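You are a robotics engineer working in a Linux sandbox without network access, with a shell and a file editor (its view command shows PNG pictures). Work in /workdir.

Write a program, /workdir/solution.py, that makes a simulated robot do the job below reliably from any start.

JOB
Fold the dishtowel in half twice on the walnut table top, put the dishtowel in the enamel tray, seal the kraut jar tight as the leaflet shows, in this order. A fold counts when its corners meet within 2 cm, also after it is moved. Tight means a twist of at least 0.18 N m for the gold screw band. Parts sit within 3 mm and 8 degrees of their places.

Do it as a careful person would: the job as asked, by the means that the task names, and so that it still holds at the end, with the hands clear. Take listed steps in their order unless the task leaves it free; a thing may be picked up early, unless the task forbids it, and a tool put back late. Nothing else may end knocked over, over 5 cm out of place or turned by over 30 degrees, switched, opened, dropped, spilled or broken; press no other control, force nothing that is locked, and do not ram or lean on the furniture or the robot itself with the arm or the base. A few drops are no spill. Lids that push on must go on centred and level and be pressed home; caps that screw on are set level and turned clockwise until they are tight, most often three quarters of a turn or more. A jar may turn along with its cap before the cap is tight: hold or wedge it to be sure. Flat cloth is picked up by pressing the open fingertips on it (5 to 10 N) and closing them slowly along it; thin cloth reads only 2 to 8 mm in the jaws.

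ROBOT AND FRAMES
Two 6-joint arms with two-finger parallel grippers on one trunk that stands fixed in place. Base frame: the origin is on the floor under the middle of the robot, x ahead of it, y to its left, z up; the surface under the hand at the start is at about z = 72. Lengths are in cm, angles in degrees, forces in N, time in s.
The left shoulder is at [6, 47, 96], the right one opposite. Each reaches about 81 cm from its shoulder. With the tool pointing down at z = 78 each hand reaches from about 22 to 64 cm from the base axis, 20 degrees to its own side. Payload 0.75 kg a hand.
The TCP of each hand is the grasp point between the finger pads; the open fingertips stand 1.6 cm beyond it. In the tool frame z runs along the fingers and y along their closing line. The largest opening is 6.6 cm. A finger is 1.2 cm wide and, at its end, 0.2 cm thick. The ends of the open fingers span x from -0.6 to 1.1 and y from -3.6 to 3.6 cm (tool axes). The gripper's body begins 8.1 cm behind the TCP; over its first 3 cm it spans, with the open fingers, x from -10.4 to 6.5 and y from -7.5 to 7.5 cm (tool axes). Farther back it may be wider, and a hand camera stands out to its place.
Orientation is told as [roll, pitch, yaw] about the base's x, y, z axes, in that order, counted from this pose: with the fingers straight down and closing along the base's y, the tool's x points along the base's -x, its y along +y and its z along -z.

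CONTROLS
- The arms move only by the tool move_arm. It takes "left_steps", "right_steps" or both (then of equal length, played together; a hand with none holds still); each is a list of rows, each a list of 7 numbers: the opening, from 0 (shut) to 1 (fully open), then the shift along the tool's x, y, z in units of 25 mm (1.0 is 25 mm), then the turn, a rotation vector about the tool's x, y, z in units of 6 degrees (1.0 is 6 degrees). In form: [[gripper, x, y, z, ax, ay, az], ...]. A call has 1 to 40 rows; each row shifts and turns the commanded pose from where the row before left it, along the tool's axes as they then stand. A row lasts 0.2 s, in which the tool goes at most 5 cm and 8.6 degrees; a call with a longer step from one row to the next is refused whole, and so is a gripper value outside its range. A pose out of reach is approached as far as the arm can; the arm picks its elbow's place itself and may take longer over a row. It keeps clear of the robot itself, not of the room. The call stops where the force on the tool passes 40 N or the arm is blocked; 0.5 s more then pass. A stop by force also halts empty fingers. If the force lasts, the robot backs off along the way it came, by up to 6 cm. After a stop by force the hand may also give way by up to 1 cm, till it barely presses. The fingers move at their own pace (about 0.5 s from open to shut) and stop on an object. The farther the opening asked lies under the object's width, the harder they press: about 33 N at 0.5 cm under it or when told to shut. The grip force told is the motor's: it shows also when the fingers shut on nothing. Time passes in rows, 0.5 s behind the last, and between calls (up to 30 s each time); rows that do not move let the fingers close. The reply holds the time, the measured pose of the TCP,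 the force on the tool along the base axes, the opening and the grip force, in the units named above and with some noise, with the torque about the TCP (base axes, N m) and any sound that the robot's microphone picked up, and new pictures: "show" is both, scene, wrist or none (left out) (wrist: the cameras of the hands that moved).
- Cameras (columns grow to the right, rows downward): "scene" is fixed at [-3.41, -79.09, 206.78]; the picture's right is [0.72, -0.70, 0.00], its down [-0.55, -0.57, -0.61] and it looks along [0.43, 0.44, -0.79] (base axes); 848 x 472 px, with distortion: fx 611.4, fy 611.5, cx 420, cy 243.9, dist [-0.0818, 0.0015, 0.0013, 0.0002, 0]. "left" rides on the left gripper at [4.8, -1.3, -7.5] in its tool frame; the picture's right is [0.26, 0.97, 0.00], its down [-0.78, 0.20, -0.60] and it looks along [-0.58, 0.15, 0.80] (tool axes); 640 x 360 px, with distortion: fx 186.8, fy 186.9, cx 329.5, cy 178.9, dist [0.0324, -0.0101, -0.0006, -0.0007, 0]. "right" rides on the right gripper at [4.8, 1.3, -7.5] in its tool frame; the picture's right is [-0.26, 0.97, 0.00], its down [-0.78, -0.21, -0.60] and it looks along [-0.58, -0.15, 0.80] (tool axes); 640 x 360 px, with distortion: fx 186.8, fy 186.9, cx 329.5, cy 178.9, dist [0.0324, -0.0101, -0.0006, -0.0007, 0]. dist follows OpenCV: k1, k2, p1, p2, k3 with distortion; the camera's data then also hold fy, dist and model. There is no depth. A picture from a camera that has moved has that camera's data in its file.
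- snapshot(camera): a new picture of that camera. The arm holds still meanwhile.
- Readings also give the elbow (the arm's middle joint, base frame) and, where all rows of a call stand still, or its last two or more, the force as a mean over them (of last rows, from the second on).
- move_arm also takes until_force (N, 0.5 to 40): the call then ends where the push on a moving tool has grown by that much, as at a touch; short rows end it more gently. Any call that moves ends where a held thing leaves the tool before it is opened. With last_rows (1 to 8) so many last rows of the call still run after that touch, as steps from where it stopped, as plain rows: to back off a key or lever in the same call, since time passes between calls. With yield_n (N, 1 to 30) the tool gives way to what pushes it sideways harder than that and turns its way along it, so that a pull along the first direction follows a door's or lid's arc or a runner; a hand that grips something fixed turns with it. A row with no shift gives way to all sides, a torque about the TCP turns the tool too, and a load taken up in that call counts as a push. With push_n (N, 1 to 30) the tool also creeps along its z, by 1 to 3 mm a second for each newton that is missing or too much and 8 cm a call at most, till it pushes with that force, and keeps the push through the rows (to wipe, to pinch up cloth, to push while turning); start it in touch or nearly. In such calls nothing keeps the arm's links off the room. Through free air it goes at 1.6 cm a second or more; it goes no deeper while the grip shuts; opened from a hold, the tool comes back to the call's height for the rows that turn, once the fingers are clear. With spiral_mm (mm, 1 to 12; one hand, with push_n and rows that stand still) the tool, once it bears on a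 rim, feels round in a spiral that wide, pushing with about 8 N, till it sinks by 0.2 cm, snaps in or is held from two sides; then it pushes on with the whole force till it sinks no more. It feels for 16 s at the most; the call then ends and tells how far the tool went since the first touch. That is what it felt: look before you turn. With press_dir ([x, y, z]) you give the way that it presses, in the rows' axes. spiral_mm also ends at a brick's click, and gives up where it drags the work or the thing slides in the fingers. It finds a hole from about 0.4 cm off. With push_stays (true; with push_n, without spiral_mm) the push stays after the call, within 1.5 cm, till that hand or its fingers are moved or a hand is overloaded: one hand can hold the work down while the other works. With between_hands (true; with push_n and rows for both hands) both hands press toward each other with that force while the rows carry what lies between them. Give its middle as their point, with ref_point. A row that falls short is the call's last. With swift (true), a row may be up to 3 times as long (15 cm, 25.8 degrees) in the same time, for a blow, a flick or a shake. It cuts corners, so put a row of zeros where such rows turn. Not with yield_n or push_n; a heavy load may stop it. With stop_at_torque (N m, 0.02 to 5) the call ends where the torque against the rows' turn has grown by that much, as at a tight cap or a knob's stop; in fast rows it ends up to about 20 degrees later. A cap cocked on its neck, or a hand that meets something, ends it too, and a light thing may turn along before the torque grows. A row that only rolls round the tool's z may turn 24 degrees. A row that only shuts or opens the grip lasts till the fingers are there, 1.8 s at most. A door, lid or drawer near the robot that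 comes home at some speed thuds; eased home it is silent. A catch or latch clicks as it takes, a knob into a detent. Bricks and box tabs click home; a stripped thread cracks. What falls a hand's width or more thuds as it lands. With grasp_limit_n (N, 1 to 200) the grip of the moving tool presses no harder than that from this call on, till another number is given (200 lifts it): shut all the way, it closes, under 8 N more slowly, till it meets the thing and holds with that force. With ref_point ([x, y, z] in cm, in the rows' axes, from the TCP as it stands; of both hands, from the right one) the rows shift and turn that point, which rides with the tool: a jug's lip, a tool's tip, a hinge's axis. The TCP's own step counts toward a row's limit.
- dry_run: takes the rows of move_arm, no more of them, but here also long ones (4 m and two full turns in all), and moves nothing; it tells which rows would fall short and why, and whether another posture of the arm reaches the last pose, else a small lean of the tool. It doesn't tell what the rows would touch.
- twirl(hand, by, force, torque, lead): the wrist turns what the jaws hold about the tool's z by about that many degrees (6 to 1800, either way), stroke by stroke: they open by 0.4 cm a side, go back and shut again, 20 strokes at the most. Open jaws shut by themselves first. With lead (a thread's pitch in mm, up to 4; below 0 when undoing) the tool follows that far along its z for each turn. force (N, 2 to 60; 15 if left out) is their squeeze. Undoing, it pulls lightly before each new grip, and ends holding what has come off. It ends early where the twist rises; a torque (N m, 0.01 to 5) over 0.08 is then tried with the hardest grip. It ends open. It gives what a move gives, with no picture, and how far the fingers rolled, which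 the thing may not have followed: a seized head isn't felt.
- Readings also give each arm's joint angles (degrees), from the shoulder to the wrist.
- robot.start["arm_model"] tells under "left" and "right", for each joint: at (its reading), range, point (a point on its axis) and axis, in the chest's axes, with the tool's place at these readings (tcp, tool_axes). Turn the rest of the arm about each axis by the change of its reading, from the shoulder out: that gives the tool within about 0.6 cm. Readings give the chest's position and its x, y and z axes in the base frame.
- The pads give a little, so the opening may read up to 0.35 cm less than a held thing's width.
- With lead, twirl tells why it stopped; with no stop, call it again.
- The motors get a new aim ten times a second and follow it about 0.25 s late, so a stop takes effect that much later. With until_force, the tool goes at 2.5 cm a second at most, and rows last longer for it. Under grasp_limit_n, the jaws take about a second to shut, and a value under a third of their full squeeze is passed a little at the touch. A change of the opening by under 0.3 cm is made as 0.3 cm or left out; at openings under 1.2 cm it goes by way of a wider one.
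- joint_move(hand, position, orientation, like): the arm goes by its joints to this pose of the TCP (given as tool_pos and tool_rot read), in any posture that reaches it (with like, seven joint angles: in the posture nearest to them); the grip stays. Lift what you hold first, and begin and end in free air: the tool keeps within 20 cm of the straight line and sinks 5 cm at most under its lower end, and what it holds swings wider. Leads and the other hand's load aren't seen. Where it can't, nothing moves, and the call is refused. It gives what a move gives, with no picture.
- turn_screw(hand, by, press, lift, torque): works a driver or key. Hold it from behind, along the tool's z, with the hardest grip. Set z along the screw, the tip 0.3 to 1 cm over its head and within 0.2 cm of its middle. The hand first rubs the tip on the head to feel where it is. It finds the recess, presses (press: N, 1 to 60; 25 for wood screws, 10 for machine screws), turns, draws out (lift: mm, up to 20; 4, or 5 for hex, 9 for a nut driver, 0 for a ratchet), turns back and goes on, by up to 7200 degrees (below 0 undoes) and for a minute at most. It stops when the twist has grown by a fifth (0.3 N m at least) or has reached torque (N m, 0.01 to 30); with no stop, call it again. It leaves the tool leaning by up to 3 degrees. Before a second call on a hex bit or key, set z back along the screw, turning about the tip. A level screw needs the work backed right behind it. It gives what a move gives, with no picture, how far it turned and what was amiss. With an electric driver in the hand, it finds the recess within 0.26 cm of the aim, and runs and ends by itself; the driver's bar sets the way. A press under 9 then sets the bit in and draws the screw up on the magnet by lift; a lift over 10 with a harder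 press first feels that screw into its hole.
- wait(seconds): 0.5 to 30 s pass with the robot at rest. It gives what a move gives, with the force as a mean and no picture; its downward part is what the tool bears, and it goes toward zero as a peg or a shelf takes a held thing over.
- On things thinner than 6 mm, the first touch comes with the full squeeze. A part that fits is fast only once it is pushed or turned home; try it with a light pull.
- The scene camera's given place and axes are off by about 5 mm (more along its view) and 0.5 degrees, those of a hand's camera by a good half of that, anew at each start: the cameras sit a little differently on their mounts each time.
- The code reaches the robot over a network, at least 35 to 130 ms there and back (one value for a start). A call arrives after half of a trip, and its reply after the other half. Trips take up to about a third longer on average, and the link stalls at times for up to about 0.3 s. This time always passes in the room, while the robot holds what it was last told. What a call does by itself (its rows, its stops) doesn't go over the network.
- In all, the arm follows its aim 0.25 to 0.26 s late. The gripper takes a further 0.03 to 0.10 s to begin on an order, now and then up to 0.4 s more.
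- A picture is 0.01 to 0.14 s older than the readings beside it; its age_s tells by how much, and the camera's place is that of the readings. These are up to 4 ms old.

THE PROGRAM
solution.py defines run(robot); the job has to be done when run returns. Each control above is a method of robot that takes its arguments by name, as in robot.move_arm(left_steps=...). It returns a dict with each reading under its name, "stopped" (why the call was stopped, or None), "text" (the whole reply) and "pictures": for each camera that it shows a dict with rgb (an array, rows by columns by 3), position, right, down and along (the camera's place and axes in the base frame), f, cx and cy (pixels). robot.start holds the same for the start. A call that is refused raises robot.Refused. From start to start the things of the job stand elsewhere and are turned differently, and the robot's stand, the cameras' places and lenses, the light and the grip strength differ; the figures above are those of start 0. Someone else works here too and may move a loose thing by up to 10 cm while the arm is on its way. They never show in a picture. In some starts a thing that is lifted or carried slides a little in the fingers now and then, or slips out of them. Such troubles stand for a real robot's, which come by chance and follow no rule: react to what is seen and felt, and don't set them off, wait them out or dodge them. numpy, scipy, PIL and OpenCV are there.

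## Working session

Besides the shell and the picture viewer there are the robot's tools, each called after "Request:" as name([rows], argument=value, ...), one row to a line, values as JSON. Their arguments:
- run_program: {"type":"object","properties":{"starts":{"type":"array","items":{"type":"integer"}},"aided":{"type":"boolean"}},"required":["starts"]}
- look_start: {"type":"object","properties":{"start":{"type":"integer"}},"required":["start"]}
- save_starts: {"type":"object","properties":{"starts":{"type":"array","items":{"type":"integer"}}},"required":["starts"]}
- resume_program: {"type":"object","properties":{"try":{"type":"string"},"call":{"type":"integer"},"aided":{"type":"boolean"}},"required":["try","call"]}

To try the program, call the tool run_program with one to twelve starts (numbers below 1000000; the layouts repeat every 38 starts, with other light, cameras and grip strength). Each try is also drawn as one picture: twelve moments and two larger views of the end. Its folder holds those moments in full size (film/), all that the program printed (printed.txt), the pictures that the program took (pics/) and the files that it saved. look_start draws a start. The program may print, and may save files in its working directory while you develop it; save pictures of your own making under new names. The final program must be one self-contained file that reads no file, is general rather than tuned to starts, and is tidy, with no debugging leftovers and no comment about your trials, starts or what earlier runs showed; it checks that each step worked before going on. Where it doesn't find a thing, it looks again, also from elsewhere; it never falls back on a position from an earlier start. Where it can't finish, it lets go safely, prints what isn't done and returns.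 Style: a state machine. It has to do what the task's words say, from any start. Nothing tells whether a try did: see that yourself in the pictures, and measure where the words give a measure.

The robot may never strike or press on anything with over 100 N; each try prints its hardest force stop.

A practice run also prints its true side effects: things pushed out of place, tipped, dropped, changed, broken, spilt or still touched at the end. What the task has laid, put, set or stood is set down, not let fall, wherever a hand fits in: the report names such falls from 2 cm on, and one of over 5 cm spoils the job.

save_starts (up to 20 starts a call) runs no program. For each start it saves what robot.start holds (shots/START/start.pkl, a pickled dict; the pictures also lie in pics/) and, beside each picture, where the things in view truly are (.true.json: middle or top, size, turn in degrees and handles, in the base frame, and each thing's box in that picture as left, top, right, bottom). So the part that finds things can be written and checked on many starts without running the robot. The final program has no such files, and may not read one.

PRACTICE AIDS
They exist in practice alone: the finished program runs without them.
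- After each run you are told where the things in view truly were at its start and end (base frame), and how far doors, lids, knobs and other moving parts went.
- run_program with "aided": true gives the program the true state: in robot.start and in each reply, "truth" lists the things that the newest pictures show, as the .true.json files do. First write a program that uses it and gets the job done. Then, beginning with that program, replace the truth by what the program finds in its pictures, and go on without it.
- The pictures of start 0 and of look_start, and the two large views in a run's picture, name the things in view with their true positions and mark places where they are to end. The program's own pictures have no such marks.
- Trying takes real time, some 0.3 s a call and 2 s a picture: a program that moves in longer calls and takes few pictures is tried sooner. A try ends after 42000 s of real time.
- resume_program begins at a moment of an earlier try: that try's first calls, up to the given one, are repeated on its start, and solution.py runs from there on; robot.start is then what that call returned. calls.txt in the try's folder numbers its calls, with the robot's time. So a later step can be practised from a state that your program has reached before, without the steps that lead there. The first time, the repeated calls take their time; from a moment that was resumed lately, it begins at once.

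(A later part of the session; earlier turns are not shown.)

```bash
cd /workdir; cat src/g_seal.py; cat src/i_job.py
```

```text
# ---------------------------------------------------------------- sealing the jar

SEATS = {       # what a part goes on, the height over that one's foot where it enters, how far it is led in, where it ends
    "weight": ("jar", 11.5, 2.3, 9.2), "gasket": ("jar", 11.5, 0, 11.2), "lid": ("jar", 11.5, 0, 11.15),
    "band": ("lid", 0.9, 1.2, -0.75), "bung": ("lid", 2.0, 0.6, 1.0), "chamber": ("bung", 1.9, 1.5, 0.35),
    "bell": ("chamber", 5.1, 2.1, 2.3), "cap": ("chamber", 5.1, 0.6, 4.3),
}
SHOWN = {"gasket": 0.6, "lid": 0.42, "band": 0.5, "bung": 0.45}     # merit from which a part counts as seen on the jar
TIGHT = 0.22        # N m, with a margin over what the leaflet asks for


class Sealer:
    """Fits the parts to the jar with the left hand, while the right hand's camera watches from the side."""

    def __init__(self, handler):
        self.handler, self.rig, self.scene, self.arm = handler, handler.rig, handler.scene, handler.arm
        self.stack = ["jar"]                # the jar and what is fitted to it
        self.side_shift = np.zeros(3)       # by how much the two arms disagree at the jar
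        self.axes = None                    # of the tool that holds the part over the jar
        self.turned, self.twists = 0, []    # how far the band was turned, and the twists that it took

    @property
    def part(self):
        return PARTS[len(self.stack) - 1]

    @property
    def entry(self):
        """The height at which the held part enters, or more if the fingertips reach down past it."""
        load = self.handler.load
        return SEATS[self.part][1] + max(np.max((load.foot - FINGER_SECTIONS[0]) @ load.axis) - 0.2, 0)

    def landmarks(self):
        return [self.scene.bodies[name] for name in self.stack if name not in ("weight", "bell")]

    def occluders(self):
        return self.scene.others() + ([self.handler.held()] if self.handler.load else [])

    def shift_stack(self, shift):
        for name in {*self.stack, *PARTS[len(self.stack) - 1:][:1]} & set(self.scene.bodies):
            if name in self.stack or self.scene.bodies[name].foot[2] > TABLE + 8:
                self.scene.bodies[name] = self.scene.bodies[name].moved(shift)

    def target(self, height):
        return Body(self.part, self.scene.bodies[SEATS[self.part][0]].at(height))

    def height(self):
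        return self.handler.held().foot[2] - self.target(0).foot[2]

    def holding(self, height):
        return bringing(self.handler.load, self.target(height), self.arm.goal[1])

    def upright(self, point, spin):
        """The pose of a vertical tool with its fingertips at a point."""
        return point + UP * FINGER, tool_axes(bearing(point - self.arm.shoulder) + spin)

    def take_post(self, distance):
        right, spot = self.rig.right, self.scene.bodies["jar"].at(13)
        pose = self.handler.viewpoint(right, spot, distance, 76, bearing(spot - right.shoulder) + 25)
        if norm(pose[0] - right.goal[0]) > 2:
            self.handler.travel(right, pose, JAWS)

    def look_down(self):
        """Two views from opposite sides, in which the camera's own errors cancel."""
        jar, load = self.scene.bodies["jar"], self.handler.load
        top = max(body.at(body.height)[2] for body in self.scene.others() if norm((body.foot - jar.foot)[:2]) < 3)
        pose = self.upright(at_height(jar.foot, top + 3.4 + (load.foot[2] - FINGER if load else 0)), 60)
        views = [self.handler.travel(self.arm, pose, None if load else JAWS, look=True)]
        self.rig.roll(self.arm, 180)
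        views.append(self.rig.look(self.arm))
        self.rig.roll(self.arm, -180)
        for view in views * bool(load):
            view.mask(load.carried(view.tool).hull())
        return views

    def locate(self):
        """Find out exactly where the jar and what is on it stand. Returns the views."""
        for _ in range(3):
            before, views = self.scene.bodies["jar"], self.look_down()
            for span in (3.2, 0.6, 0.15):
                self.shift_stack(best_shift(self.landmarks(), views, self.scene.others(), span)[0])
            jar = self.scene.bodies["jar"]
            merit = jar.merits(views, self.scene.others())[0]
            log('locate', jar.foot - before.foot, round(merit, 2), describe(jar)) #DEV
            if merit < 0.35:
                try:
                    before = self.handler.inspect("jar")
                finally:
                    found, self.scene.bodies["jar"] = self.scene.bodies.get("jar", jar), jar
                    self.shift_stack(at_height(found.foot - jar.foot, 0))
            elif norm(jar.foot - before.foot) < 1.0:
                for body in self.landmarks()[-2:]:
                    lean = 3 if body.name == "chamber" else 0.1
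                    self.scene.bodies[body.name] = body.fitted(views, self.scene.others(), (0.2, 0.2, 0.03, lean, lean, 0.1), (2, 2, 1.5))
                return views
        raise Trouble("the jar does not keep its place")

    def side_view(self):
        """The right hand's view, made to agree with the left hand on where the jar is."""
        self.take_post(25)
        side = self.rig.look(self.rig.right)
        side.eye = side.eye + self.side_shift
        side.mask_finger(self.arm.pose, self.arm.width, np.sign((side.eye - self.arm.pose[0]) @ self.arm.pose[1][:, 1]))
        for span in (0.6, 0.12):
            shift, merit = best_shift(self.landmarks(), [side], self.occluders(), span, side.axes)
            side.eye, self.side_shift = side.eye - shift, self.side_shift - shift
        log('side', self.side_shift, round(merit, 2)) #DEV
        return side

    def fetch(self):
        handler, name = self.handler, self.part
        self.take_post(36)
        for _ in range(3):
            body = self.scene.bodies.get(name)
            on_jar = body and body.foot[2] > TABLE + 8
            body = body if on_jar else handler.inspect(name)
            log('inspected', describe(body)) #DEV
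            limit = {"weight": 0, "band": 0, "gasket": 40, "chamber": 60}.get(name, 60 if body.lean > 30 else 20)
            heading = bearing(self.target(0).foot - self.arm.shoulder) + (155 if name == "band" else 40)
            for load, pose in handler.grasps(body, limit, self.stack if on_jar else ()):
                if over := handler.best_pose(load, self.target(SEATS[name][1]), heading, self.stack):
                    self.axes = over[1]
                    handler.pick(load, pose)
                    handler.lift()
                    return self.bring()
            handler.relay(body, self.scene.bodies["jar"].foot)
        raise Trouble(f"the {name} cannot be taken as it lies")

    def bring(self):
        self.handler.travel(self.arm, bringing(self.handler.load, self.target(self.entry + 1.6), self.axes))

    def back_off(self):
        lift = np.clip(self.entry + 1.6 - self.height(), 0.5, 4)
        self.rig.move({self.arm: [raised(self.arm.pose, lift)]}, speed=4, free=False)

    def line_up(self, afresh):
        """Hold the part just over its place, having made sure that the jar is still there."""
        rig, arm, handler = self.rig, self.arm, self.handler
        for _ in range(2):
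            if afresh:
                self.locate()
                self.bring()
            self.take_post(25)
            above = rig.move_and_look({arm: [self.holding(self.entry + 0.8)]}, speed=4)[0]
            shift, merit = best_shift(self.landmarks(), [above], self.occluders(), 1.2)
            before, side = self.side_shift, self.side_view()
            log('still there', shift, round(merit, 2), self.side_shift - before) #DEV
            keep(self, [above, side], self.scene.bodies[SEATS[self.part][0]]) #DEV
            if afresh or (norm(shift) < 0.45 and merit > 0.15 and norm(self.side_shift - before) < 0.3):
                break
            afresh = True
        handler.measure_load([above, side])
        rig.move({arm: [self.holding(self.entry + 0.25)]}, speed=3, still=1)
        rig.settle([arm], 0.05, 4)

    def sinks(self, push):
        """Lower the part, which has found its way in, to its place. Returns whether it has got there."""
        depth = SEATS[self.part][2]
        pose = at_height(self.arm.pose[0], self.holding(self.entry - depth)[0][2]), self.arm.goal[1]
        self.rig.move({self.arm: [pose, (*pose, None, -UP * push)]}, speed=2, free=False, still=2)
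        st(self, 'sunk') #DEV
        return self.height() < self.entry - depth / 2

    def stir(self):
        """Lower the part onto its place and stir it about. Returns whether it has sunk in."""
        rig, arm, depth = self.rig, self.arm, SEATS[self.part][2]
        st(self, 'over') #DEV
        pose = self.holding(self.entry - min(depth, 0.25))
        rig.move({arm: [pose, (*pose, None, -UP * 1.5 * bool(depth))]}, speed=2, free=False, still=2)
        st(self, 'down') #DEV
        for k, radius in enumerate(np.linspace(0.25, 0.7, 7)):
            if not depth or (self.height() < self.entry - 0.2 and self.sinks(1.5 if self.part in ("weight", "bell") else 3)):
                return True
            foot = self.handler.held().foot
            rig.play({arm: arm.stirring_rows(foot, 0.7 * at_height(self.target(0).foot - foot, 0), radius, 137 * k)})
            st(self, f'stir {radius:.2f}') #DEV
        return False

    def peck(self):
        """Try the chamber's stem at the likeliest spots in turn, since stirring would tip it in the fingers."""
        rig, arm, entry = self.rig, self.arm, self.entry
        spots = grid((-0.6, -0.6), (0.61, 0.61), 0.04, 0).reshape(-1, 3)
        chance, spot = np.exp(-0.5 * (norm(spots) / 0.22) ** 2), np.zeros(3)

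        def over(height):
            position, axes = self.holding(entry + height)
            return position + spot, axes

        for _ in range(14):
            st(self, 'over') #DEV
            rig.move({arm: [over(-0.65)]}, speed=2, free=False, still=2)
            st(self, 'down') #DEV
            if self.height() < entry - 0.4 and self.sinks(3):
                self.handler.measure_load([rig.look(arm), self.side_view()])
                held = self.handler.held()
                return held.lean < 12 and norm((held.foot - self.target(0).foot)[:2]) < 0.6 and self.height() < entry - 0.5
            missed = at_height(self.handler.held().foot - self.target(0).foot, 0)
            chance *= 1 - 0.9 * np.exp(-(norm(spots - missed) / 0.16) ** 4)
            chance *= 1 - 0.3 * (norm(spots - spot) < 0.1)
            rig.move({arm: [over(0.8)]}, speed=4, free=False)
            spot = spots[chance.argmax()]
            rig.move({arm: [over(0.8), over(0.25)]}, speed=3, still=1)
            rig.settle([arm], 0.05, 3)
        return False

    def insert(self):
        if not (self.peck() if self.part == "chamber" else self.stir()):
            raise Trouble(f"the {self.part} does not go in")

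    def let_go(self):
        """Release the part, which is then taken to lie in its place."""
        off = at_height(self.handler.held().foot - self.target(0).foot, 0)
        self.rig.move({self.arm: [(self.arm.pose[0], self.arm.goal[1])]}, speed=2, free=False, still=1)
        self.handler.release(0.6 if self.part == "weight" else 1.2)
        if self.part == "band":
            self.shift_stack(off)
        self.scene.bodies[self.part] = self.target(SEATS[self.part][3])
        log('let go', true_offset(self.part)) #DEV

    def tips(self):
        """How high the fingertips are over the jar's foot."""
        return self.arm.pose[0][2] - FINGER - self.scene.bodies["jar"].foot[2]

    def twist(self, degrees):
        """Turn the band while pressing the jar to the table, and note the twist that this takes."""
        rig, arm, push = self.rig, self.arm, np.interp(self.turned, (600, 780), (6, 11))
        rig.move({arm: [(arm.pose[0] - 0.2 * UP, arm.goal[1], None, -UP * push)]}, speed=2, free=False, still=1, may_stop=True)
        before = arm.q[5]
        rig.roll(arm, degrees, 15, stop_at_torque=TIGHT + 0.15)
        self.turned += abs(arm.q[5] - before)
        on_band = self.tips() > 9.85 and arm.width > 5
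        self.twists.append(on_band * (TIGHT + 0.15 if "torque" in str(rig.stopped) else arm.torque[2]))
        log('twist', round(self.turned), round(push), round(arm.q[5]), round(self.tips(), 2), arm.width, arm.torque[2], self.twists[-1], arm.force[2], TAP.T['gold screw band']['yaw'], TAP.T['kraut jar']['yaw'], true_offset('band')) #DEV

    def tight(self):
        """Whether the last two twists were well beyond those of the band running free."""
        if self.turned < 480 or len(self.twists) < 7:
            return False
        beyond = np.subtract(self.twists[-2:], np.clip(np.median(self.twists[:5]), 0.04, 0.12))
        return beyond.min() > 0.7 * TIGHT and beyond.mean() > TIGHT

    def screw(self):
        """One stroke of screwing the band on. Returns whether it is tight."""
        rig, arm, handler = self.rig, self.arm, self.handler
        if len(self.twists) > 30:
            raise Trouble("the band does not get tight")
        if not handler.load:
            self.scene.bodies["band"] = band = self.scene.bodies["band"].moved(UP * max(0.6 - self.turned / 850, 0))
            rig.roll(arm, min(arm.q[5] - 155, -1))
            handler.pick(nominal_load("band", 0), self.upright(band.at(GRIPS["band"][1]), 155))
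            self.shift_stack(at_height(handler.held().foot - self.target(0).foot, 0))
        for _ in range(6):
            self.twist(np.clip(arm.q[5] + 160, 5, 60))
            if self.tight() or arm.q[5] < -135 or self.tips() < 10.5:
                break
        self.let_go()
        return self.tight()

    def centre(self):
        """Squeeze the part together with the neck, which is just as wide, so that it drops into place."""
        rig, arm, jar = self.rig, self.arm, self.scene.bodies["jar"]
        rig.move({arm: [(*self.upright(jar.at(14.5), 60), JAWS)]}, still=1)
        for spin in (60, 0, -60):
            rig.move({arm: [self.upright(jar.at(10.4), spin)]}, speed=10, still=1)
            rig.grip([arm], 0, 0, grasp_limit_n=14)
            rig.grip([arm], JAWS)
        rig.move({arm: [raised(arm.goal, 4)]}, speed=10)
        log('centred', true_offset(self.part)) #DEV

    def press_home(self, body, push):
        """Push a part in with the fingertips on its top, or on the tube inside the chamber."""
        rig, arm = self.rig, self.arm
        height, opening = (4.5, 0.0) if body.name == "chamber" else (body.height, 1.1)
        pose = self.upright(body.at(height), 60)
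        home = at_height(pose[0], self.target(SEATS[body.name][3]).at(height + FINGER - 0.3)[2]), pose[1]
        rig.move({arm: [(*raised(pose, 3), opening), raised(pose, 1.2)]}, speed=8, still=1)
        rig.settle([arm], 0.08, 3)
        rig.move({arm: [pose, (*home, None, -UP * push)]}, speed=3, free=False, still=3, may_stop=True)
        log('push', push, arm.pose[0] - home[0], arm.force, true_offset(self.part)) #DEV
        rig.move({arm: [(arm.pose[0], pose[1]), raised(pose, 3)]}, speed=6, free=False, may_stop=True)

    def examine(self):
        """The part as it is seen to lie on the jar, and how far that is from its place."""
        views, others = self.locate(), []
        if self.part != "weight":
            views, others = views + [self.side_view()], self.scene.others()
        keep(self, views[-2:], self.scene.bodies[SEATS[self.part][0]]) #DEV
        place = self.target(SEATS[self.part][3])
        body = place.aligned(views[:2], others, 1.0).aligned(views, others, 0.6, np.eye(3)[:, [2, 0, 1]])
        body = body.fitted(views, others, (0.2, 0.2, 0.2, 3, 3, 3))
        log('examined', body.middle - place.middle, describe(body), true_offset(self.part)) #DEV
        return body, body.middle - place.middle

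    def finish(self):
        """Check that the part is in its place, and help it there if it is not."""
        name, bodies, snaps = self.part, self.scene.bodies, self.rig.snaps
        least = SHOWN.get(name, 0.3) * (1 if name in bodies else 0.75)
        bodies.setdefault(name, self.target(SEATS[name][3]))
        for attempt, push in enumerate((22, 28, 30, None)):
            body, off = self.examine()
            if body.merit < least:
                del bodies[name]
                raise Trouble(f"the {name} is not on the jar")
            placed = norm(off[:2]) < (0.4 if name == "bell" else 0.25) and abs(off[2]) < 0.35 and body.lean < 7
            pressed = {"bung": attempt > 0, "cap": self.rig.snaps > snaps or attempt > 2}.get(name, True)
            if name == "weight" or (placed and pressed):
                if name != "weight":
                    bodies[name] = body if name == "chamber" else Body(name, body.foot - UP * off[2])
                return self.stack.append(name)
            bodies[name] = body
            if push and name in ("gasket", "lid"):
                self.centre()
            elif push and name in ("bung", "chamber", "cap") and norm(off[:2]) < 0.6 and body.lean < 25:
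                self.press_home(body, push)
            else:
                break
        raise Trouble(f"the {name} does not sit right")


# ---------------------------------------------------------------- the state machine

TASKS = ["fold the dishtowel once", "fold it a second time", "lay it in the tray", "seal the jar"]
MOST_TROUBLES = 5       # for one state of the towel's work, or for one part of the jar


class Job:
    """Each state is a method that returns the next state. A state that meets trouble is followed by its remedy."""

    def __init__(self, robot):
        self.rig, self.scene = Rig(robot), Scene()
        self.handler = Handler(self.rig, self.scene)
        self.folder, self.sealer = Folder(self.handler), Sealer(self.handler)
        self.views, self.undone, self.afresh, self.troubles = [], list(TASKS), False, collections.Counter()
        self.props = set()      # parts that the towel rests against; it would fall in a heap if they were taken away

    def remedy(self, state):
        return {
            self.survey: self.survey, self.find_parts: self.find_parts,
            self.find_towel: self.look_for_towel, self.look_for_towel: self.look_for_towel,
            self.make_room: self.drop_and_make_room, self.drop_and_make_room: self.drop_and_make_room,
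            self.reach_towel: self.look_for_towel, self.pinch_towel: self.smooth_towel, self.smooth_towel: self.smooth_towel,
            self.fold_once: self.fold_anew, self.take_end: self.take_end_again, self.take_end_again: self.take_end_again,
            self.fold_again: self.check_packet,
            self.check_packet: self.check_packet, self.stage_packet: self.check_packet, self.lay_in_tray: self.check_packet,
            self.check_tray: self.check_tray, self.place_jar: self.place_jar, self.locate_jar: self.locate_jar,
            self.fetch: self.regain_part, self.line_up: self.regain_part, self.insert: self.regain_part,
            self.regain_part: self.regain_part, self.screw: self.leave_band, self.finish: self.redo_part,
            self.withdraw: self.withdraw,
        }.get(state, self.give_up)

    @property
    def step(self):
        return len(self.undone), len(self.sealer.stack)

    def run(self):
        state = self.survey
        state = getattr(self, getattr(self, 'first', 'survey')) #DEV
        while state:
            log('STATE', state.__name__) #DEV
            try:
                state = state()
            except (Trouble, self.rig.robot.Refused, ValueError, LookupError, cv2.error) as trouble:
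                print(f"{state.__name__}: {trouble}")
                log('TROUBLE', state.__name__, trouble, '' if isinstance(trouble, Trouble) else traceback.format_exc()) #DEV
                self.troubles[self.step] += 1
                if state == self.give_up:
                    break
                state = self.remedy(state) if self.troubles[self.step] <= MOST_TROUBLES else self.give_up
                state = on_trouble(self, state) #DEV
        print("Not done: " + "; ".join(self.undone) if self.undone else "The job is done.")

    def done(self, task):
        self.undone = [other for other in self.undone if other != TASKS[task]]

    def free_hand(self, arm):
        """Open a hand that is at the towel, and raise it."""
        self.rig.grip([arm], JAWS, JAWS)
        if arm.pose[0][2] < TABLE + 12:
            self.rig.move({arm: [eased(arm, raised(arm.pose, 8))]}, speed=8, free=False, may_stop=True)

    # Looking round

    def survey(self):
        self.views += survey(self.rig)
        features = calibrate(self.rig.arms, self.views)
        for arm in self.rig.arms:
            balance_white(arm, self.views)
            arm.goal = arm.pose
        self.scene.near_edge = find_near_edge(self.views)
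        self.scene.boxes |= find_leaflet(features)
        self.scene.add_tray(self.views)
        return self.find_parts

    def find_parts(self):
        self.handler.park(self.rig.right)
        views = self.handler.overview()
        for name in SHAPES:
            if not self.scene.search(name, views):
                self.scene.search(name, views + self.views)
            log(describe(self.scene.bodies[name]) if name in self.scene.bodies else 'MISSING ' + name) #DEV
        self.scene.add_board(views)
        if "jar" not in self.scene.bodies:
            raise Trouble("the jar is not to be seen")
        return self.find_towel

    def find_towel(self):
        self.folder.find(self.views)
        return self.make_room

    def look_for_towel(self):
        self.views = []
        for arm in self.rig.arms:
            self.free_hand(arm)
        for arm, side in zip(self.rig.arms, (1, -1)):
            self.views += [self.folder.look_down(arm, np.array([x, 12 * side, 0]), 28) for x in (36, 54)]
            self.handler.park(arm)
        return self.find_towel

    # The towel

    def make_room(self):
        """Move the nearest part away for as long as one is on the towel or the folding has no room."""
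        towel, bodies = self.folder.patch, self.scene.bodies
        area = Box(above(towel.middle, 0), (LENGTH, WIDTH, 0), turn(UP * towel.heading))
        gap, name = min((area.distance(bodies[name].hull()).min(), name) for name in PARTS if name in bodies and name not in self.props)
        if gap > np.interp(self.troubles[self.step], (1, 2, 3, 4), (1.0, 0.05, 0.05, -10)) and self.folder.plan():
            return self.reach_towel
        if gap > 7:
            raise Trouble("there is no room to fold the towel")
        log('clearing', name, round(gap, 1)) #DEV
        self.handler.park(self.rig.right)
        body = self.handler.inspect(name)
        if self.folder.leans_on(body, self.handler.close_views):
            log('props the towel') #DEV
            self.props.add(name)
            if self.folder.plan():
                return self.make_room
        self.scene.boxes["towel"] = Box(area.middle - 8 * X, (LENGTH + 4, WIDTH + 20, 0), area.axes)
        try:
            self.handler.relay(body, self.handler.jar_route()[-1])
        finally:
            del self.scene.boxes["towel"]
        return self.make_room

    def drop_and_make_room(self):
        self.handler.set_aside()
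        return self.make_room

    def reach_towel(self):
        self.folder.draw_near()
        self.folder.hover()
        return self.pinch_towel

    def pinch_towel(self):
        self.folder.pinch()
        return self.fold_once

    def smooth_towel(self):
        for arm in self.rig.arms:
            self.free_hand(arm)
        self.folder.smooth()
        self.look_for_towel()
        return self.find_towel()

    def fold_once(self):
        self.folder.lay_strip()
        self.done(0)
        return self.take_end

    def fold_anew(self):
        return self.fold_once if min(arm.width for arm in self.rig.arms) > 0.1 else self.look_for_towel

    def take_end(self):
        self.folder.get_under()
        self.folder.take_end()
        return self.fold_again

    def take_end_again(self):
        self.free_hand(self.rig.right)
        self.folder.get_under_again()
        self.folder.take_end()
        return self.fold_again

    def fold_again(self):
        self.folder.turn_over()
        return self.check_packet

    def check_packet(self):
        if self.rig.right.opening < JAWS or self.rig.right.pose[0][2] < TABLE + 5:
            self.free_hand(self.rig.right)
        packet = self.folder.find_packet()
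        if abs(packet.length - LENGTH / 2) < 2.5 and abs(packet.breadth - BREADTH) < 2.5:
            self.done(1)
        return self.check_tray if self.folder.in_tray() else self.stage_packet

    def stage_packet(self):
        self.folder.bring_beside_tray()
        return self.lay_in_tray

    def lay_in_tray(self):
        self.folder.scoop()
        self.folder.drag_in()
        return self.check_tray

    def check_tray(self):
        self.folder.find_packet(0.4)
        if self.folder.in_tray():
            self.done(2)
        self.handler.park(self.rig.right)
        return self.place_jar

    # The jar

    def place_jar(self):
        self.handler.set_aside()
        self.handler.move_jar()
        return self.locate_jar

    def locate_jar(self):
        self.sealer.locate()
        return self.fetch

    def fetch(self):
        self.afresh = False
        self.sealer.fetch()
        return self.line_up

    def line_up(self):
        self.sealer.line_up(self.afresh)
        return self.insert

    def insert(self):
        self.sealer.insert()
        if self.sealer.part == "band":
            return self.screw
        self.sealer.let_go()
        return self.finish

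    def regain_part(self):
        """Lift the part for a new try, or find out where it has gone."""
        if self.handler.load and self.handler.holds():
            self.sealer.back_off()
            self.afresh = True
            return self.line_up
        self.handler.set_aside()
        return self.fetch if self.sealer.part in self.scene.bodies else self.finish

    def screw(self):
        return self.finish if self.sealer.screw() else self.screw

    def leave_band(self):
        if self.handler.load:
            self.sealer.let_go()
        return self.screw

    def finish(self):
        self.sealer.finish()
        if len(self.sealer.stack) < len(SHAPES):
            return self.fetch
        self.done(3)
        return self.withdraw

    def redo_part(self):
        """Go on screwing a band that is on the jar; take any other part anew."""
        return self.screw if self.sealer.part == "band" and "band" in self.scene.bodies else self.fetch

    # The end

    def withdraw(self):
        for arm in self.rig.arms:
            self.handler.park(arm)

    def give_up(self):
        with contextlib.suppress(Trouble):
            self.handler.set_aside()
        for arm in self.rig.arms:
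            self.free_hand(arm)


def run(robot):
    Job(robot).run()
```

```bash
cd /workdir; cat src/f_hand.py; cat src/c_rig.py
```

```text
# ---------------------------------------------------------------- handling the round things

GRIPS = {       # radius, the stretch of the body's height that the fingertips may take, and the force
    "jar": (2.55, 10.2, 11.2, 200), "weight": (0.475, 0.95, 2.0, 20), "gasket": (2.55, 0.05, 0.4, 14),
    "lid": (1.19, 1.1, 2.0, 20), "band": (2.88, 0.8, 1.5, 200), "bung": (1.1, 1.15, 1.6, 12),
    "chamber": (1.6, 2.0, 3.6, 16), "bell": (0.95, 2.2, 2.7, 10), "cap": (1.9, 0.4, 1.2, 14),
}
OVERVIEW = ((33, 18), (31, 36), (35, 53), (52, 53), (66, 47), (49, 35), (64, 28), (50, 16))
FARTHER = ((50, -4), (34, -4))


def grip_width(load):
    """A ring that is off to one side of the jaws is held by its wall."""
    return 2 * GRIPS[load.name][0] if abs(load.middle[1]) < 1.5 else load.radius - load.rings[0, 0]


def grip_opening(load):
    return min(grip_width(load) + 1.4, JAWS)


def nominal_load(name, slant, deeper=0.0, aside=0.0):
    """A body in the frame of a tool that grips it at this angle to its axis."""
    _, low, high, _ = GRIPS[name]
    axis = UP @ tool_axes(0, slant)
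    height = (low + high) / 2 + ((high - low) / 2 - 0.62 * abs(axis[0]) + deeper) * axis[2]
    beyond = (UP - axis * axis[2]) * 0.55 / max(abs(axis[0]), 0.5)
    return Body(name, FINGER * UP - beyond - axis * height + Y * aside, axis)


def bringing(load, target, axes):
    """The tool pose, turned as little as can be from these axes, that has its load at a target."""
    axes = swing(axes @ load.axis, target.axis) @ axes
    return target.foot - axes @ load.foot, axes


class Handler:
    """Moves the hands among the things, and the round things with the left hand."""

    def __init__(self, rig, scene):
        self.rig, self.scene, self.arm = rig, scene, rig.left
        self.load = None        # the body in the left hand, in the tool's frame
        self.close_views = []   # of the body that was last looked for

    def load_of(self, arm):
        return self.load if arm is self.arm else None

    def plan_for(self, arm):
        self.scene.mind_hand(next(other for other in self.rig.arms if other is not arm).goal)

    def hopping(self, way, margins, openings, load):
        """The poses of a way, raised where they would have less room than the margins."""
        lifts, steps = np.zeros(len(way)), np.arange(len(way))
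        for k in steps:
            while lifts[k] < 20:
                lack = margins[k] - min(self.scene.room(raised(way[k], lifts[k]), width, load=load) for width in openings)
                if lack <= 0:
                    break
                lifts[k] += max(lack, 0.5)
        lifts = np.max(lifts - 2.0 * np.maximum(np.abs(steps - steps[:, None]) - 1, 0), 1)
        return [raised(step, lift) for step, lift in zip(way, lifts)]

    def travel(self, arm, pose, opening=None, look=False):
        """Take a hand to a pose, over whatever is in the way."""
        self.plan_for(arm)
        start, opening = arm.goal, arm.opening if opening is None else opening
        load = self.load_of(arm)
        count = int(max(norm(pose[0] - start[0]) / 2.7, arm.turn_to(pose) / 6.4)) + 1
        way, arm.goal = [start] + arm.path(pose, count), start
        if not all(arm.reaches(*step) for step in way[1:-1] if arm.stretch(*step) > 3):
            way[1:-1] = map(arm.true_pose, np.linspace(arm.joints_for(*start, arm.q), arm.joints_for(*pose), count + 1)[1:-1])
            log('by joints') #DEV
        margins = [min(1.5, *(norm(p[:2] - end[:2]) / 2 + norm(turn_of(axes.T @ r)) / 12 - 0.3 for end, axes in (start, pose)))
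                   for p, r in way]
        way = self.hopping(way, margins, [arm.width] if load else [arm.width, opening], load)
        for position, axes in way[1:-1]:
            position -= unit(at_height(position - arm.shoulder, 0)) * max(0, 3 - arm.stretch(position, axes))
        way = way[int(way[0][0][2] == start[0][2]):] + [pose] * int(way[-1][0][2] > pose[0][2] + 0.01)
        plans = {arm: [(*step, opening) for step in way]}
        return self.rig.move_and_look(plans, speed=20)[0] if look else self.rig.move(plans, speed=20, still=1)

    def park(self, arm):
        side = np.sign(arm.shoulder[1])
        self.travel(arm, (np.array([33, 30 * side, 95.0]), tool_axes(-45 * side, 10)), None if self.load_of(arm) else JAWS)

    def viewpoint(self, arm, spot, distance, steep, heading):
        """A pose that sees a spot, as near as can be to this angle from the vertical and this heading."""
        self.plan_for(arm)
        sight = unit((1.8, 0, FINGER) - arm.mount[0])
        options = itertools.product(range(-180, 180, 15), range(-45, 46, 15), (0, 4, 8))
        for spin, lean, more in sorted(options, key=lambda o: abs(o[0]) / 4 + abs(o[1]) + 4 * o[2]):
            axes = tool_axes(heading + spin, steep + lean - angle(sight, UP))
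            pose = spot - axes @ (arm.mount[0] + sight * (distance + more)), axes
            if arm.stretch(*pose) > 4 and self.scene.room(pose, JAWS, load=self.load_of(arm)) > 1.5 and arm.reaches(*pose):
                return pose
        raise Trouble("there is no way to look at " + str(spot.round()))

    def look_at(self, arm, *sight):
        return self.travel(arm, self.viewpoint(arm, *sight), None if self.load_of(arm) else JAWS, look=True)

    def overview(self, spots=OVERVIEW):
        return [self.look_at(self.arm, np.array([x, y, TABLE]), 27, 5, 100 if x > 45 and y > 5 else 60 * (y > 5)) for x, y in spots]

    def look_for(self, name, distance, span):
        """Search two views of the place where a body was. Returns whether it is within the span of there."""
        spot, poses = self.scene.bodies[name].middle, []
        for spin in (60, -15):
            with contextlib.suppress(Trouble):
                poses.append(self.viewpoint(self.arm, spot, distance, 22, bearing(spot - self.arm.shoulder) + spin))
        self.close_views = [self.travel(self.arm, pose, JAWS, look=True) for pose in poses]
        return bool(poses) and self.scene.search(name, self.close_views, (spot - span, spot + span), SURE)

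    def inspect(self, name):
        """Look at a body from close by, and search for it if it is not where it was."""
        bodies = self.scene.bodies
        for attempt in range(2):
            if last := bodies.get(name):
                if self.look_for(name, 16, 8) or self.look_for(name, 25, 20):
                    if norm(bodies[name].middle - last.middle) > 3:
                        self.look_for(name, 16, 8)
                    return bodies[name]
                del bodies[name]
            if attempt or not self.scene.search(name, self.overview(OVERVIEW + FARTHER), WHOLE_AREA):
                raise Trouble(f"the {name} is not to be found")

    def strain(self, load, pose):
        """By how much the arm is too straight: there its friction reads as a force that stops it."""
        return max(0, (11 if load.name == "jar" else 5.5) - self.arm.stretch(*pose))

    def best_pose(self, load, target, heading, without=(), least_room=0.0):
        """A roomy and reachable tool pose that has a load at a target, near a heading; or None."""
        self.plan_for(self.arm)
        frame = turn(UP * bearing(target.axis)) @ turn(Y * target.lean)
        opening, options = grip_opening(load), []
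        for spin in range(0, 360, 12):
            pose = bringing(load, target, frame @ tool_axes(spin) @ swing(load.axis, -UP))
            if angle(pose[1][:, 2], -UP) < 62 and abs(pose[1][2, 1]) < 0.3 and self.arm.stretch(*pose) > 2.5:
                room = min(self.scene.room(raised(pose, lift), opening, (load.name, *without)) for lift in (0, 4))
                cost = abs(wrap(bearing(np.cross(pose[1][:, 1], UP)) - heading)) / 90 - 3 * min(room, 0.6)
                cost += self.strain(load, pose) / 4
                options += [(cost, pose)] * bool(room > least_room)
        return next((pose for _, pose in sorted(options, key=lambda option: option[0])
                     if self.arm.reaches(*pose) and self.arm.reaches(*raised(pose, 4))), None)

    def grasps(self, body, limit=180, without=(), least_room=0.0):
        """Ways to pick a body up, as pairs of the load that it makes and the tool's pose; the best first."""
        found, slants = [], sorted({0, *range(-180, 181, 10), *range(-45, 46, 10)})
        bites = [(0, 0)]
        if body.name == "gasket" and body.bottom() > TABLE + 1.7:
            bites, without = [(0.5, 0), (0.2, 0), (0, 0)], (*without, "peg")
        elif body.name == "gasket":     # off its peg it is too soft to be gripped across
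            bites = [(-0.4, -body.rings[0, :2].mean())]
        for slant, (deeper, aside) in itertools.product(slants, bites):
            if abs(slant) <= limit and abs(abs(slant) - body.lean) <= 50:
                load = nominal_load(body.name, slant, deeper, aside)
                if pose := self.best_pose(load, body, bearing(body.middle - self.arm.shoulder) + 30, without, least_room):
                    found.append((abs(slant) + 7 * self.strain(load, pose) - 80 * deeper, load, pose))
        return [grasp[1:] for grasp in sorted(found, key=lambda grasp: grasp[0])]

    def pick(self, load, pose):
        """Pick a body up and hold it just clear of where it was."""
        rig, arm, name = self.rig, self.arm, load.name
        body, width = self.scene.bodies[name], grip_width(load)
        hover = body.hull()[:, 2].max() + 1.2 - (pose[0] + FINGER * pose[1][:, 2])[2]
        view = self.travel(arm, raised(pose, hover), grip_opening(load), look=True)
        others, slack = self.scene.others(), (1, 1, 0.08) + ((1, 1, 5) if 12 < body.lean < 168 else (0.1, 0.1, 0.1))
        body = body.aligned([view], others, 0.8).fitted([view], others, slack)
        log('low look', describe(body)) #DEV
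        if body.merit < (0.15 if name == "jar" else 0.35):
            raise Trouble(f"the {name} is no longer there")
        pose = bringing(load, body, pose[1])
        rig.move({arm: [raised(pose, hover - 0.6)]}, speed=6, still=1)
        rig.settle([arm], 0.15, 2)
        rig.move({arm: [pose]}, speed=5, still=1)
        rig.settle([arm], 0.08, 3)
        if width < 0.5:
            rig.move({arm: [(*raised(pose, -0.6), None, -2 * UP)]}, speed=2, free=False, still=1)
        self.load = body.seen_from(arm.pose)
        log('at grasp', round(arm.error(), 2), self.load.foot, arm.force) #DEV
        self.load = self.load.moved(Y * (load.middle - self.load.middle)[1])
        del self.scene.bodies[name]
        rig.grip([arm], 0, 0, grasp_limit_n=GRIPS[name][3])
        log('gripped', arm.width) #DEV
        if not width / 2 < arm.width < width + 0.3:
            self.release()
            raise Trouble(f"the {name} is not in the fingers")

    def holds(self):
        if self.rig.stopped:        # a stop halts the fingers too
            self.rig.grip([self.arm], 0, 0)
        return self.arm.width > grip_width(self.load) / 2

    def held(self):
        return self.load.carried(self.arm.pose)

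    def measure_load(self, views):
        """Fit the load to the views; it may have slid in the fingers."""
        name, frame, others = self.load.name, self.arm.pose[1], self.scene.others()
        fit = self.held().fitted(views, others, (0.1, 0.1, 0.1, 0.5, 1.5, 0.5), (3, 2, 2, 1.5, 1.5), frame)
        if fit.merit < 0.75:
            guesses = [self.held().moved(0, turn(frame[:, 1] * lean)).aligned(views, others, 1.0, frame[:, [0, 2, 1]])
                       for lean in (range(-32, 33, 8) if name == "chamber" else (0, -6, 6))]
            slid = max(guesses, key=lambda guess: guess.merit).fitted(views, others, (0.5, 0.1, 0.5, 1, 3, 1), frame=frame)
            fit = slid if slid.merit > fit.merit + 0.06 + 0.01 * min(angle(slid.axis, fit.axis), 10) else fit
        self.load = fit.seen_from(self.arm.pose)
        log('load', self.load.foot, self.load.axis, 'merit', round(fit.merit, 2), 'w', self.arm.width, describe(fit)) #DEV
        if not self.holds():
            raise Trouble(f"the {name} has slipped out")

    def release(self, gap=1.2):
        """Open the fingers and draw the hand up."""
        opening = min(max(self.arm.width, grip_width(self.load)) + gap, JAWS)
        self.scene.bodies[self.load.name], self.load = self.held(), None
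        self.rig.grip([self.arm], opening, opening)
        self.rig.move({self.arm: [raised(self.arm.pose, 1.0)]}, speed=4, free=False)
        self.rig.move({self.arm: [raised(self.arm.goal, 3.5)]}, speed=8, still=1)

    def free_spots(self, body, avoid):
        """Places on the table within easy reach and away from a point, the best first."""
        spots = grid((max(self.scene.near_edge + 5, 28), 12), (58, 46), 2.0, TABLE + 0.5).reshape(-1, 3)
        gaps, reach = self.scene.gaps(spots, (body.name,)), norm((spots - self.arm.shoulder)[:, :2])
        cost = 0.05 * norm(spots - body.middle) + np.maximum(7 - gaps, 0) + 0.3 * np.maximum(np.abs(reach - 42) - 7, 0)
        cost += 0.6 * np.maximum(16 - norm(spots - avoid), 0)
        return spots[np.argsort(cost)[:9:3]]

    def relay(self, body, avoid):
        """Put a body down at a handier place away from a point: upright, or else so that it can be stood up next."""
        shoulder, spots = self.arm.shoulder, self.free_spots(body, avoid)
        targets = [Body(body.name, spot, turn(np.cross(UP, toward(bearing(spot - shoulder) + spin)) * lean) @ UP).resting(TABLE)
                   for lean in ((0,) if body.lean < 45 else (0, 90) if body.lean < 120 else (90, 100))
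                   for spin in ((180, 120, -120, 90, -90, 0) if lean else (0,)) for spot in spots]
        for least_room in (0, -0.5):
            for target, (load, pose) in itertools.product(targets, self.grasps(body, least_room=least_room)):
                if abs(angle(load.axis, -UP) - target.lean) < 51:
                    down = self.best_pose(load, target, bearing(target.foot - shoulder), (), least_room)
                    if down and (target.lean < 1 or least_room or self.grasps(target, 60)):
                        self.pick(load, pose)
                        return self.put_down(target, down[1])
        raise Trouble(f"there is no way to move the {body.name}")

    def lift(self):
        self.measure_load(self.rig.move_and_look({self.arm: [raised(self.arm.goal, 1.8)]}, speed=5))

    def put_down(self, target, axes):
        self.lift()
        self.measure_load([self.travel(self.arm, raised(bringing(self.load, target, axes), 1.5), look=True)])
        pose = bringing(self.load, target, axes)
        self.rig.move({self.arm: [raised(pose, 0.3)]}, speed=5, still=1)
        self.rig.settle([self.arm], 0.1, 2)
        self.rig.move({self.arm: [(*raised(pose, -0.1), None, -UP)]}, speed=3, free=False, still=1)
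        self.release()

    def set_aside(self):
        """Put down what is in the left hand, or give it up if it has slipped out."""
        if not self.load:
            return
        body, jar = self.held(), self.scene.bodies.get("jar")
        if self.holds() and body.name == "jar":
            self.rig.move({self.arm: [raised(self.arm.pose, TABLE - body.bottom())]}, speed=2, free=False, still=2, may_stop=True)
        elif self.holds() and not (jar and norm((body.foot - jar.foot)[:2]) < 1):
            return self.put_down(Body(body.name, self.free_spots(body, body.foot)[0], body.axis).resting(TABLE), self.arm.goal[1])
        self.release()
        self.scene.bodies[body.name] = body.resting(TABLE)

    def jar_route(self):
        """Points along a way among the things to a place where both hands can work at the jar."""
        jar = self.scene.bodies["jar"]
        points = grid((self.scene.near_edge + 6, -8), (78, 50), 1.0, TABLE + 1.2)
        index, points = np.arange(points[..., 0].size).reshape(points.shape[:2]), points.reshape(-1, 3)
        gaps = self.scene.gaps(points, ("jar",)) - jar.radius
        reach = norm((points - self.arm.shoulder)[:, :2])
        toll = np.interp(gaps, (0.3, 0.7, 2), (40, 6, 1)) + np.interp(reach, (58, 70, 74), (0, 2, 200))
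        a, b = np.hstack([[index[:-1, 1:-1].ravel(), np.roll(index, (-i, -j), (0, 1))[:-1, 1:-1].ravel()]
                          for i, j in ((0, 1), (1, 0), (1, 1), (1, -1))])
        graph = sparse.csr_matrix(((toll[a] + toll[b]) / 2 * norm(points[a] - points[b]), (a, b)), (len(points),) * 2)
        way, previous = sparse.csgraph.dijkstra(graph, False, norm(points - jar.foot).argmin(), True)
        cost = (0.03 * way + np.maximum(reach - 49, 0) ** 2 / 4 + np.maximum(8 - gaps, 0) ** 2 / 3 + 0.3 * np.maximum(points[:, 0] - 46, 0)
                + 0.5 * np.maximum(norm((points - self.rig.right.shoulder)[:, :2]) - 72, 0))
        route = [cost.argmin()]
        while previous[route[0]] >= 0:
            route.insert(0, previous[route[0]])
        return ndimage.uniform_filter1d(np.vstack([jar.foot, points[route]]), 3, 0, mode="nearest")

    def move_jar(self):
        rig, arm, jar = self.rig, self.arm, self.inspect("jar")
        route = self.jar_route()
        for name in PARTS:
            if name in self.scene.bodies and norm((self.scene.bodies[name].middle - route[-1])[:2]) < 11 and name != "gasket":
                self.relay(self.inspect(name), route[-1])
        route = self.jar_route()
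        log('route', route[0], route[-1], len(route)) #DEV
        for load, pose in self.grasps(jar, 50):
            way = [bringing(load, Body("jar", at_height(point, jar.foot[2])), pose[1]) for point in route[::-2][::-1]]
            if all(arm.reaches(*raised(step, 4)) and self.scene.room(step, JAWS, ("jar",)) > 0.5 for step in way):
                break
        else:
            raise Trouble("there is no way to move the jar")
        self.pick(load, pose)
        down = at_height(way[-1][0], arm.goal[0][2]), arm.goal[1]
        way = [(at_height(position, down[0][2] + 0.7), down[1]) for position, _ in [arm.goal] + way]
        way = [(*step, None, 6 * UP) for step in self.hopping(way, [0.4] * len(way), [arm.width], self.load)]
        log('jar lifts', max(w[0][2] for w in way) - down[0][2]) #DEV
        rig.move({arm: way[:1]}, speed=3, free=False, still=1)
        log('jar up', arm.pose[0] - arm.goal[0]) #DEV
        rig.move({arm: way[1:]}, speed=9, free=False, still=1)
        log('jar there', arm.pose[0] - arm.goal[0], arm.width, arm.force) #DEV
        rig.move({arm: [(*down, None, -UP)]}, speed=2, free=False, still=2)
        self.release()


# ---------------------------------------------------------------- moving

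class Rig:
    """The robot, moved in true poses."""

    def __init__(self, robot):
        self.robot = robot
        self.left, self.right = self.arms = [Arm(name, robot.start) for name in ("left", "right")]
        self.stopped, self.snaps = None, 0

    def call(self, control, **arguments):
        reply = getattr(self.robot, control)(**arguments)
        self.snaps += any(sound in str(reply.get("heard")) for sound in ("snap", "click"))
        if "left_tool_pos" in reply:
            for arm in self.arms:
                arm.read(reply)
        return reply

    def look(self, arm):
        return View(self.call("snapshot", camera=arm.name)["pictures"][arm.name], arm)

    def move(self, plans, speed=14.0, free=True, still=0, may_stop=False, **options):
        """Lead each arm in plans through its list of poses, all in step. Returns the reply.

        A pose may carry two more items: the opening to arrive with, and the force to push with.
        With free set the hands are taken to touch nothing, so that their lag tells of friction.
        """
        tracks = {arm: ([], [], []) for arm in plans}
        for stage in zip(*plans.values()):
            stage = [(way[:2], arm.opening if len(way) < 3 or way[2] is None else way[2], way[3] if len(way) > 3 else 0 * UP)
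                     for arm, way in zip(plans, stage)]
            count = int(np.ceil(max(max(norm(pose[0] - arm.goal[0]) / (0.2 * speed), norm(push - arm.push) / 4,
                                        arm.turn_to(pose) / min(6.5, 0.5 * speed + 1), 1)
                                    for arm, (pose, _, push) in zip(plans, stage))))
            for arm, (pose, opening, push) in zip(plans, stage):
                poses, openings, pushes = tracks[arm]
                poses.extend(arm.path(pose, count))
                openings.extend(np.linspace(arm.opening, opening, count + 1)[1:])
                pushes.extend(np.linspace(arm.push, push, count + 1)[1:])
                arm.opening, arm.push = opening, push
        before = {arm: arm.q for arm in plans}
        rows = {arm: arm.rows(*track) for arm, track in tracks.items()}
        total = max(map(len, rows.values())) + still
        for arm, listed in rows.items():
            listed.extend([[listed[-1][0]] + [0] * 6] * (total - len(listed)))
            if free and still:
                listed.append(arm.resting_row())
        total += bool(free and still)
        show = options.pop("show", None)
        for part in np.array_split(np.arange(total), -(-total // 40)):
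            if show and part[-1] == total - 1:
                options["show"] = show
            reply = self.play({arm: [listed[i] for i in part] for arm, listed in rows.items()}, **options)
            if self.stopped:
                break
        if free and not self.stopped:
            for arm in plans:
                arm.learn_friction(before[arm])
        if self.stopped and not may_stop:
            raise Trouble("a move was cut short: " + self.stopped)
        return reply

    def move_and_look(self, plans, **options):
        pictures = self.move(plans, still=1, show="wrist", **options)["pictures"]
        return [View(pictures[arm.name], arm) for arm in plans]

    def play(self, rows, **options):
        """Play ready-made rows for some arms."""
        reply = self.call("move_arm", **{arm.name + "_steps": listed for arm, listed in rows.items()}, **options)
        self.stopped = reply["stopped"] or next((key for key in reply if "out of reach" in key), None)
        if self.stopped:
            for arm in rows:
                arm.forget_command()
        return reply

    def grip(self, arms, *openings, **options):
        """Take the fingers through these openings while the hands stay as they are."""
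        for arm in arms:
            arm.opening = openings[-1]
        return self.play({arm: [[float(opening / JAWS)] + [0] * 6 for opening in openings] for arm in arms}, **options)

    def roll(self, arm, degrees, pace=20, **options):
        return self.play({arm: arm.rolling_rows(degrees, pace)}, **options)

    def settle(self, arms, within=0.05, tries=6):
        """Correct the hands until they are at their goals. Returns the largest error left."""
        for attempt in range(tries + 1):
            errors = [arm.error() for arm in arms]
            off = [arm for arm, error in zip(arms, errors) if error > within]
            if not off or attempt == tries:
                return max(errors)
            self.move({arm: [arm.goal] for arm in off}, still=1)


CALIBRATION_POSES = [       # of the left hand: x, y, z, heading, tilt, roll
    (33, 16, 98, -25, 15, 0), (38, 15, 91, -40, 15, 10), (46, 16, 89, -50, 5, -10), (48, 20, 90, -10, 5, -14),
    (42, 22, 95, 0, 25, 0), (32, 24, 91, 15, 10, 14), (29, 34, 97, 5, 28, 0), (32, 42, 90, -15, 5, -14),
    (38, 48, 96, -30, 25, 8), (48, 46, 90, -65, 8, 14), (52, 38, 92, -40, 15, -8), (46, 36, 102, -5, 25, 0),
    (44, 32, 90, 35, 5, 0), (38, 28, 100, -20, 5, 0),
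]


def survey(rig):
    """Take both hand cameras round the table and return their views."""
    views = []
    for x, y, z, heading, tilt, roll in CALIBRATION_POSES:
        views += rig.move_and_look({arm: [(np.array([x, side * y, z]), tool_axes(side * heading, tilt, side * roll), JAWS)]
                                    for arm, side in ((rig.left, 1), (rig.right, -1))})
    return views
```

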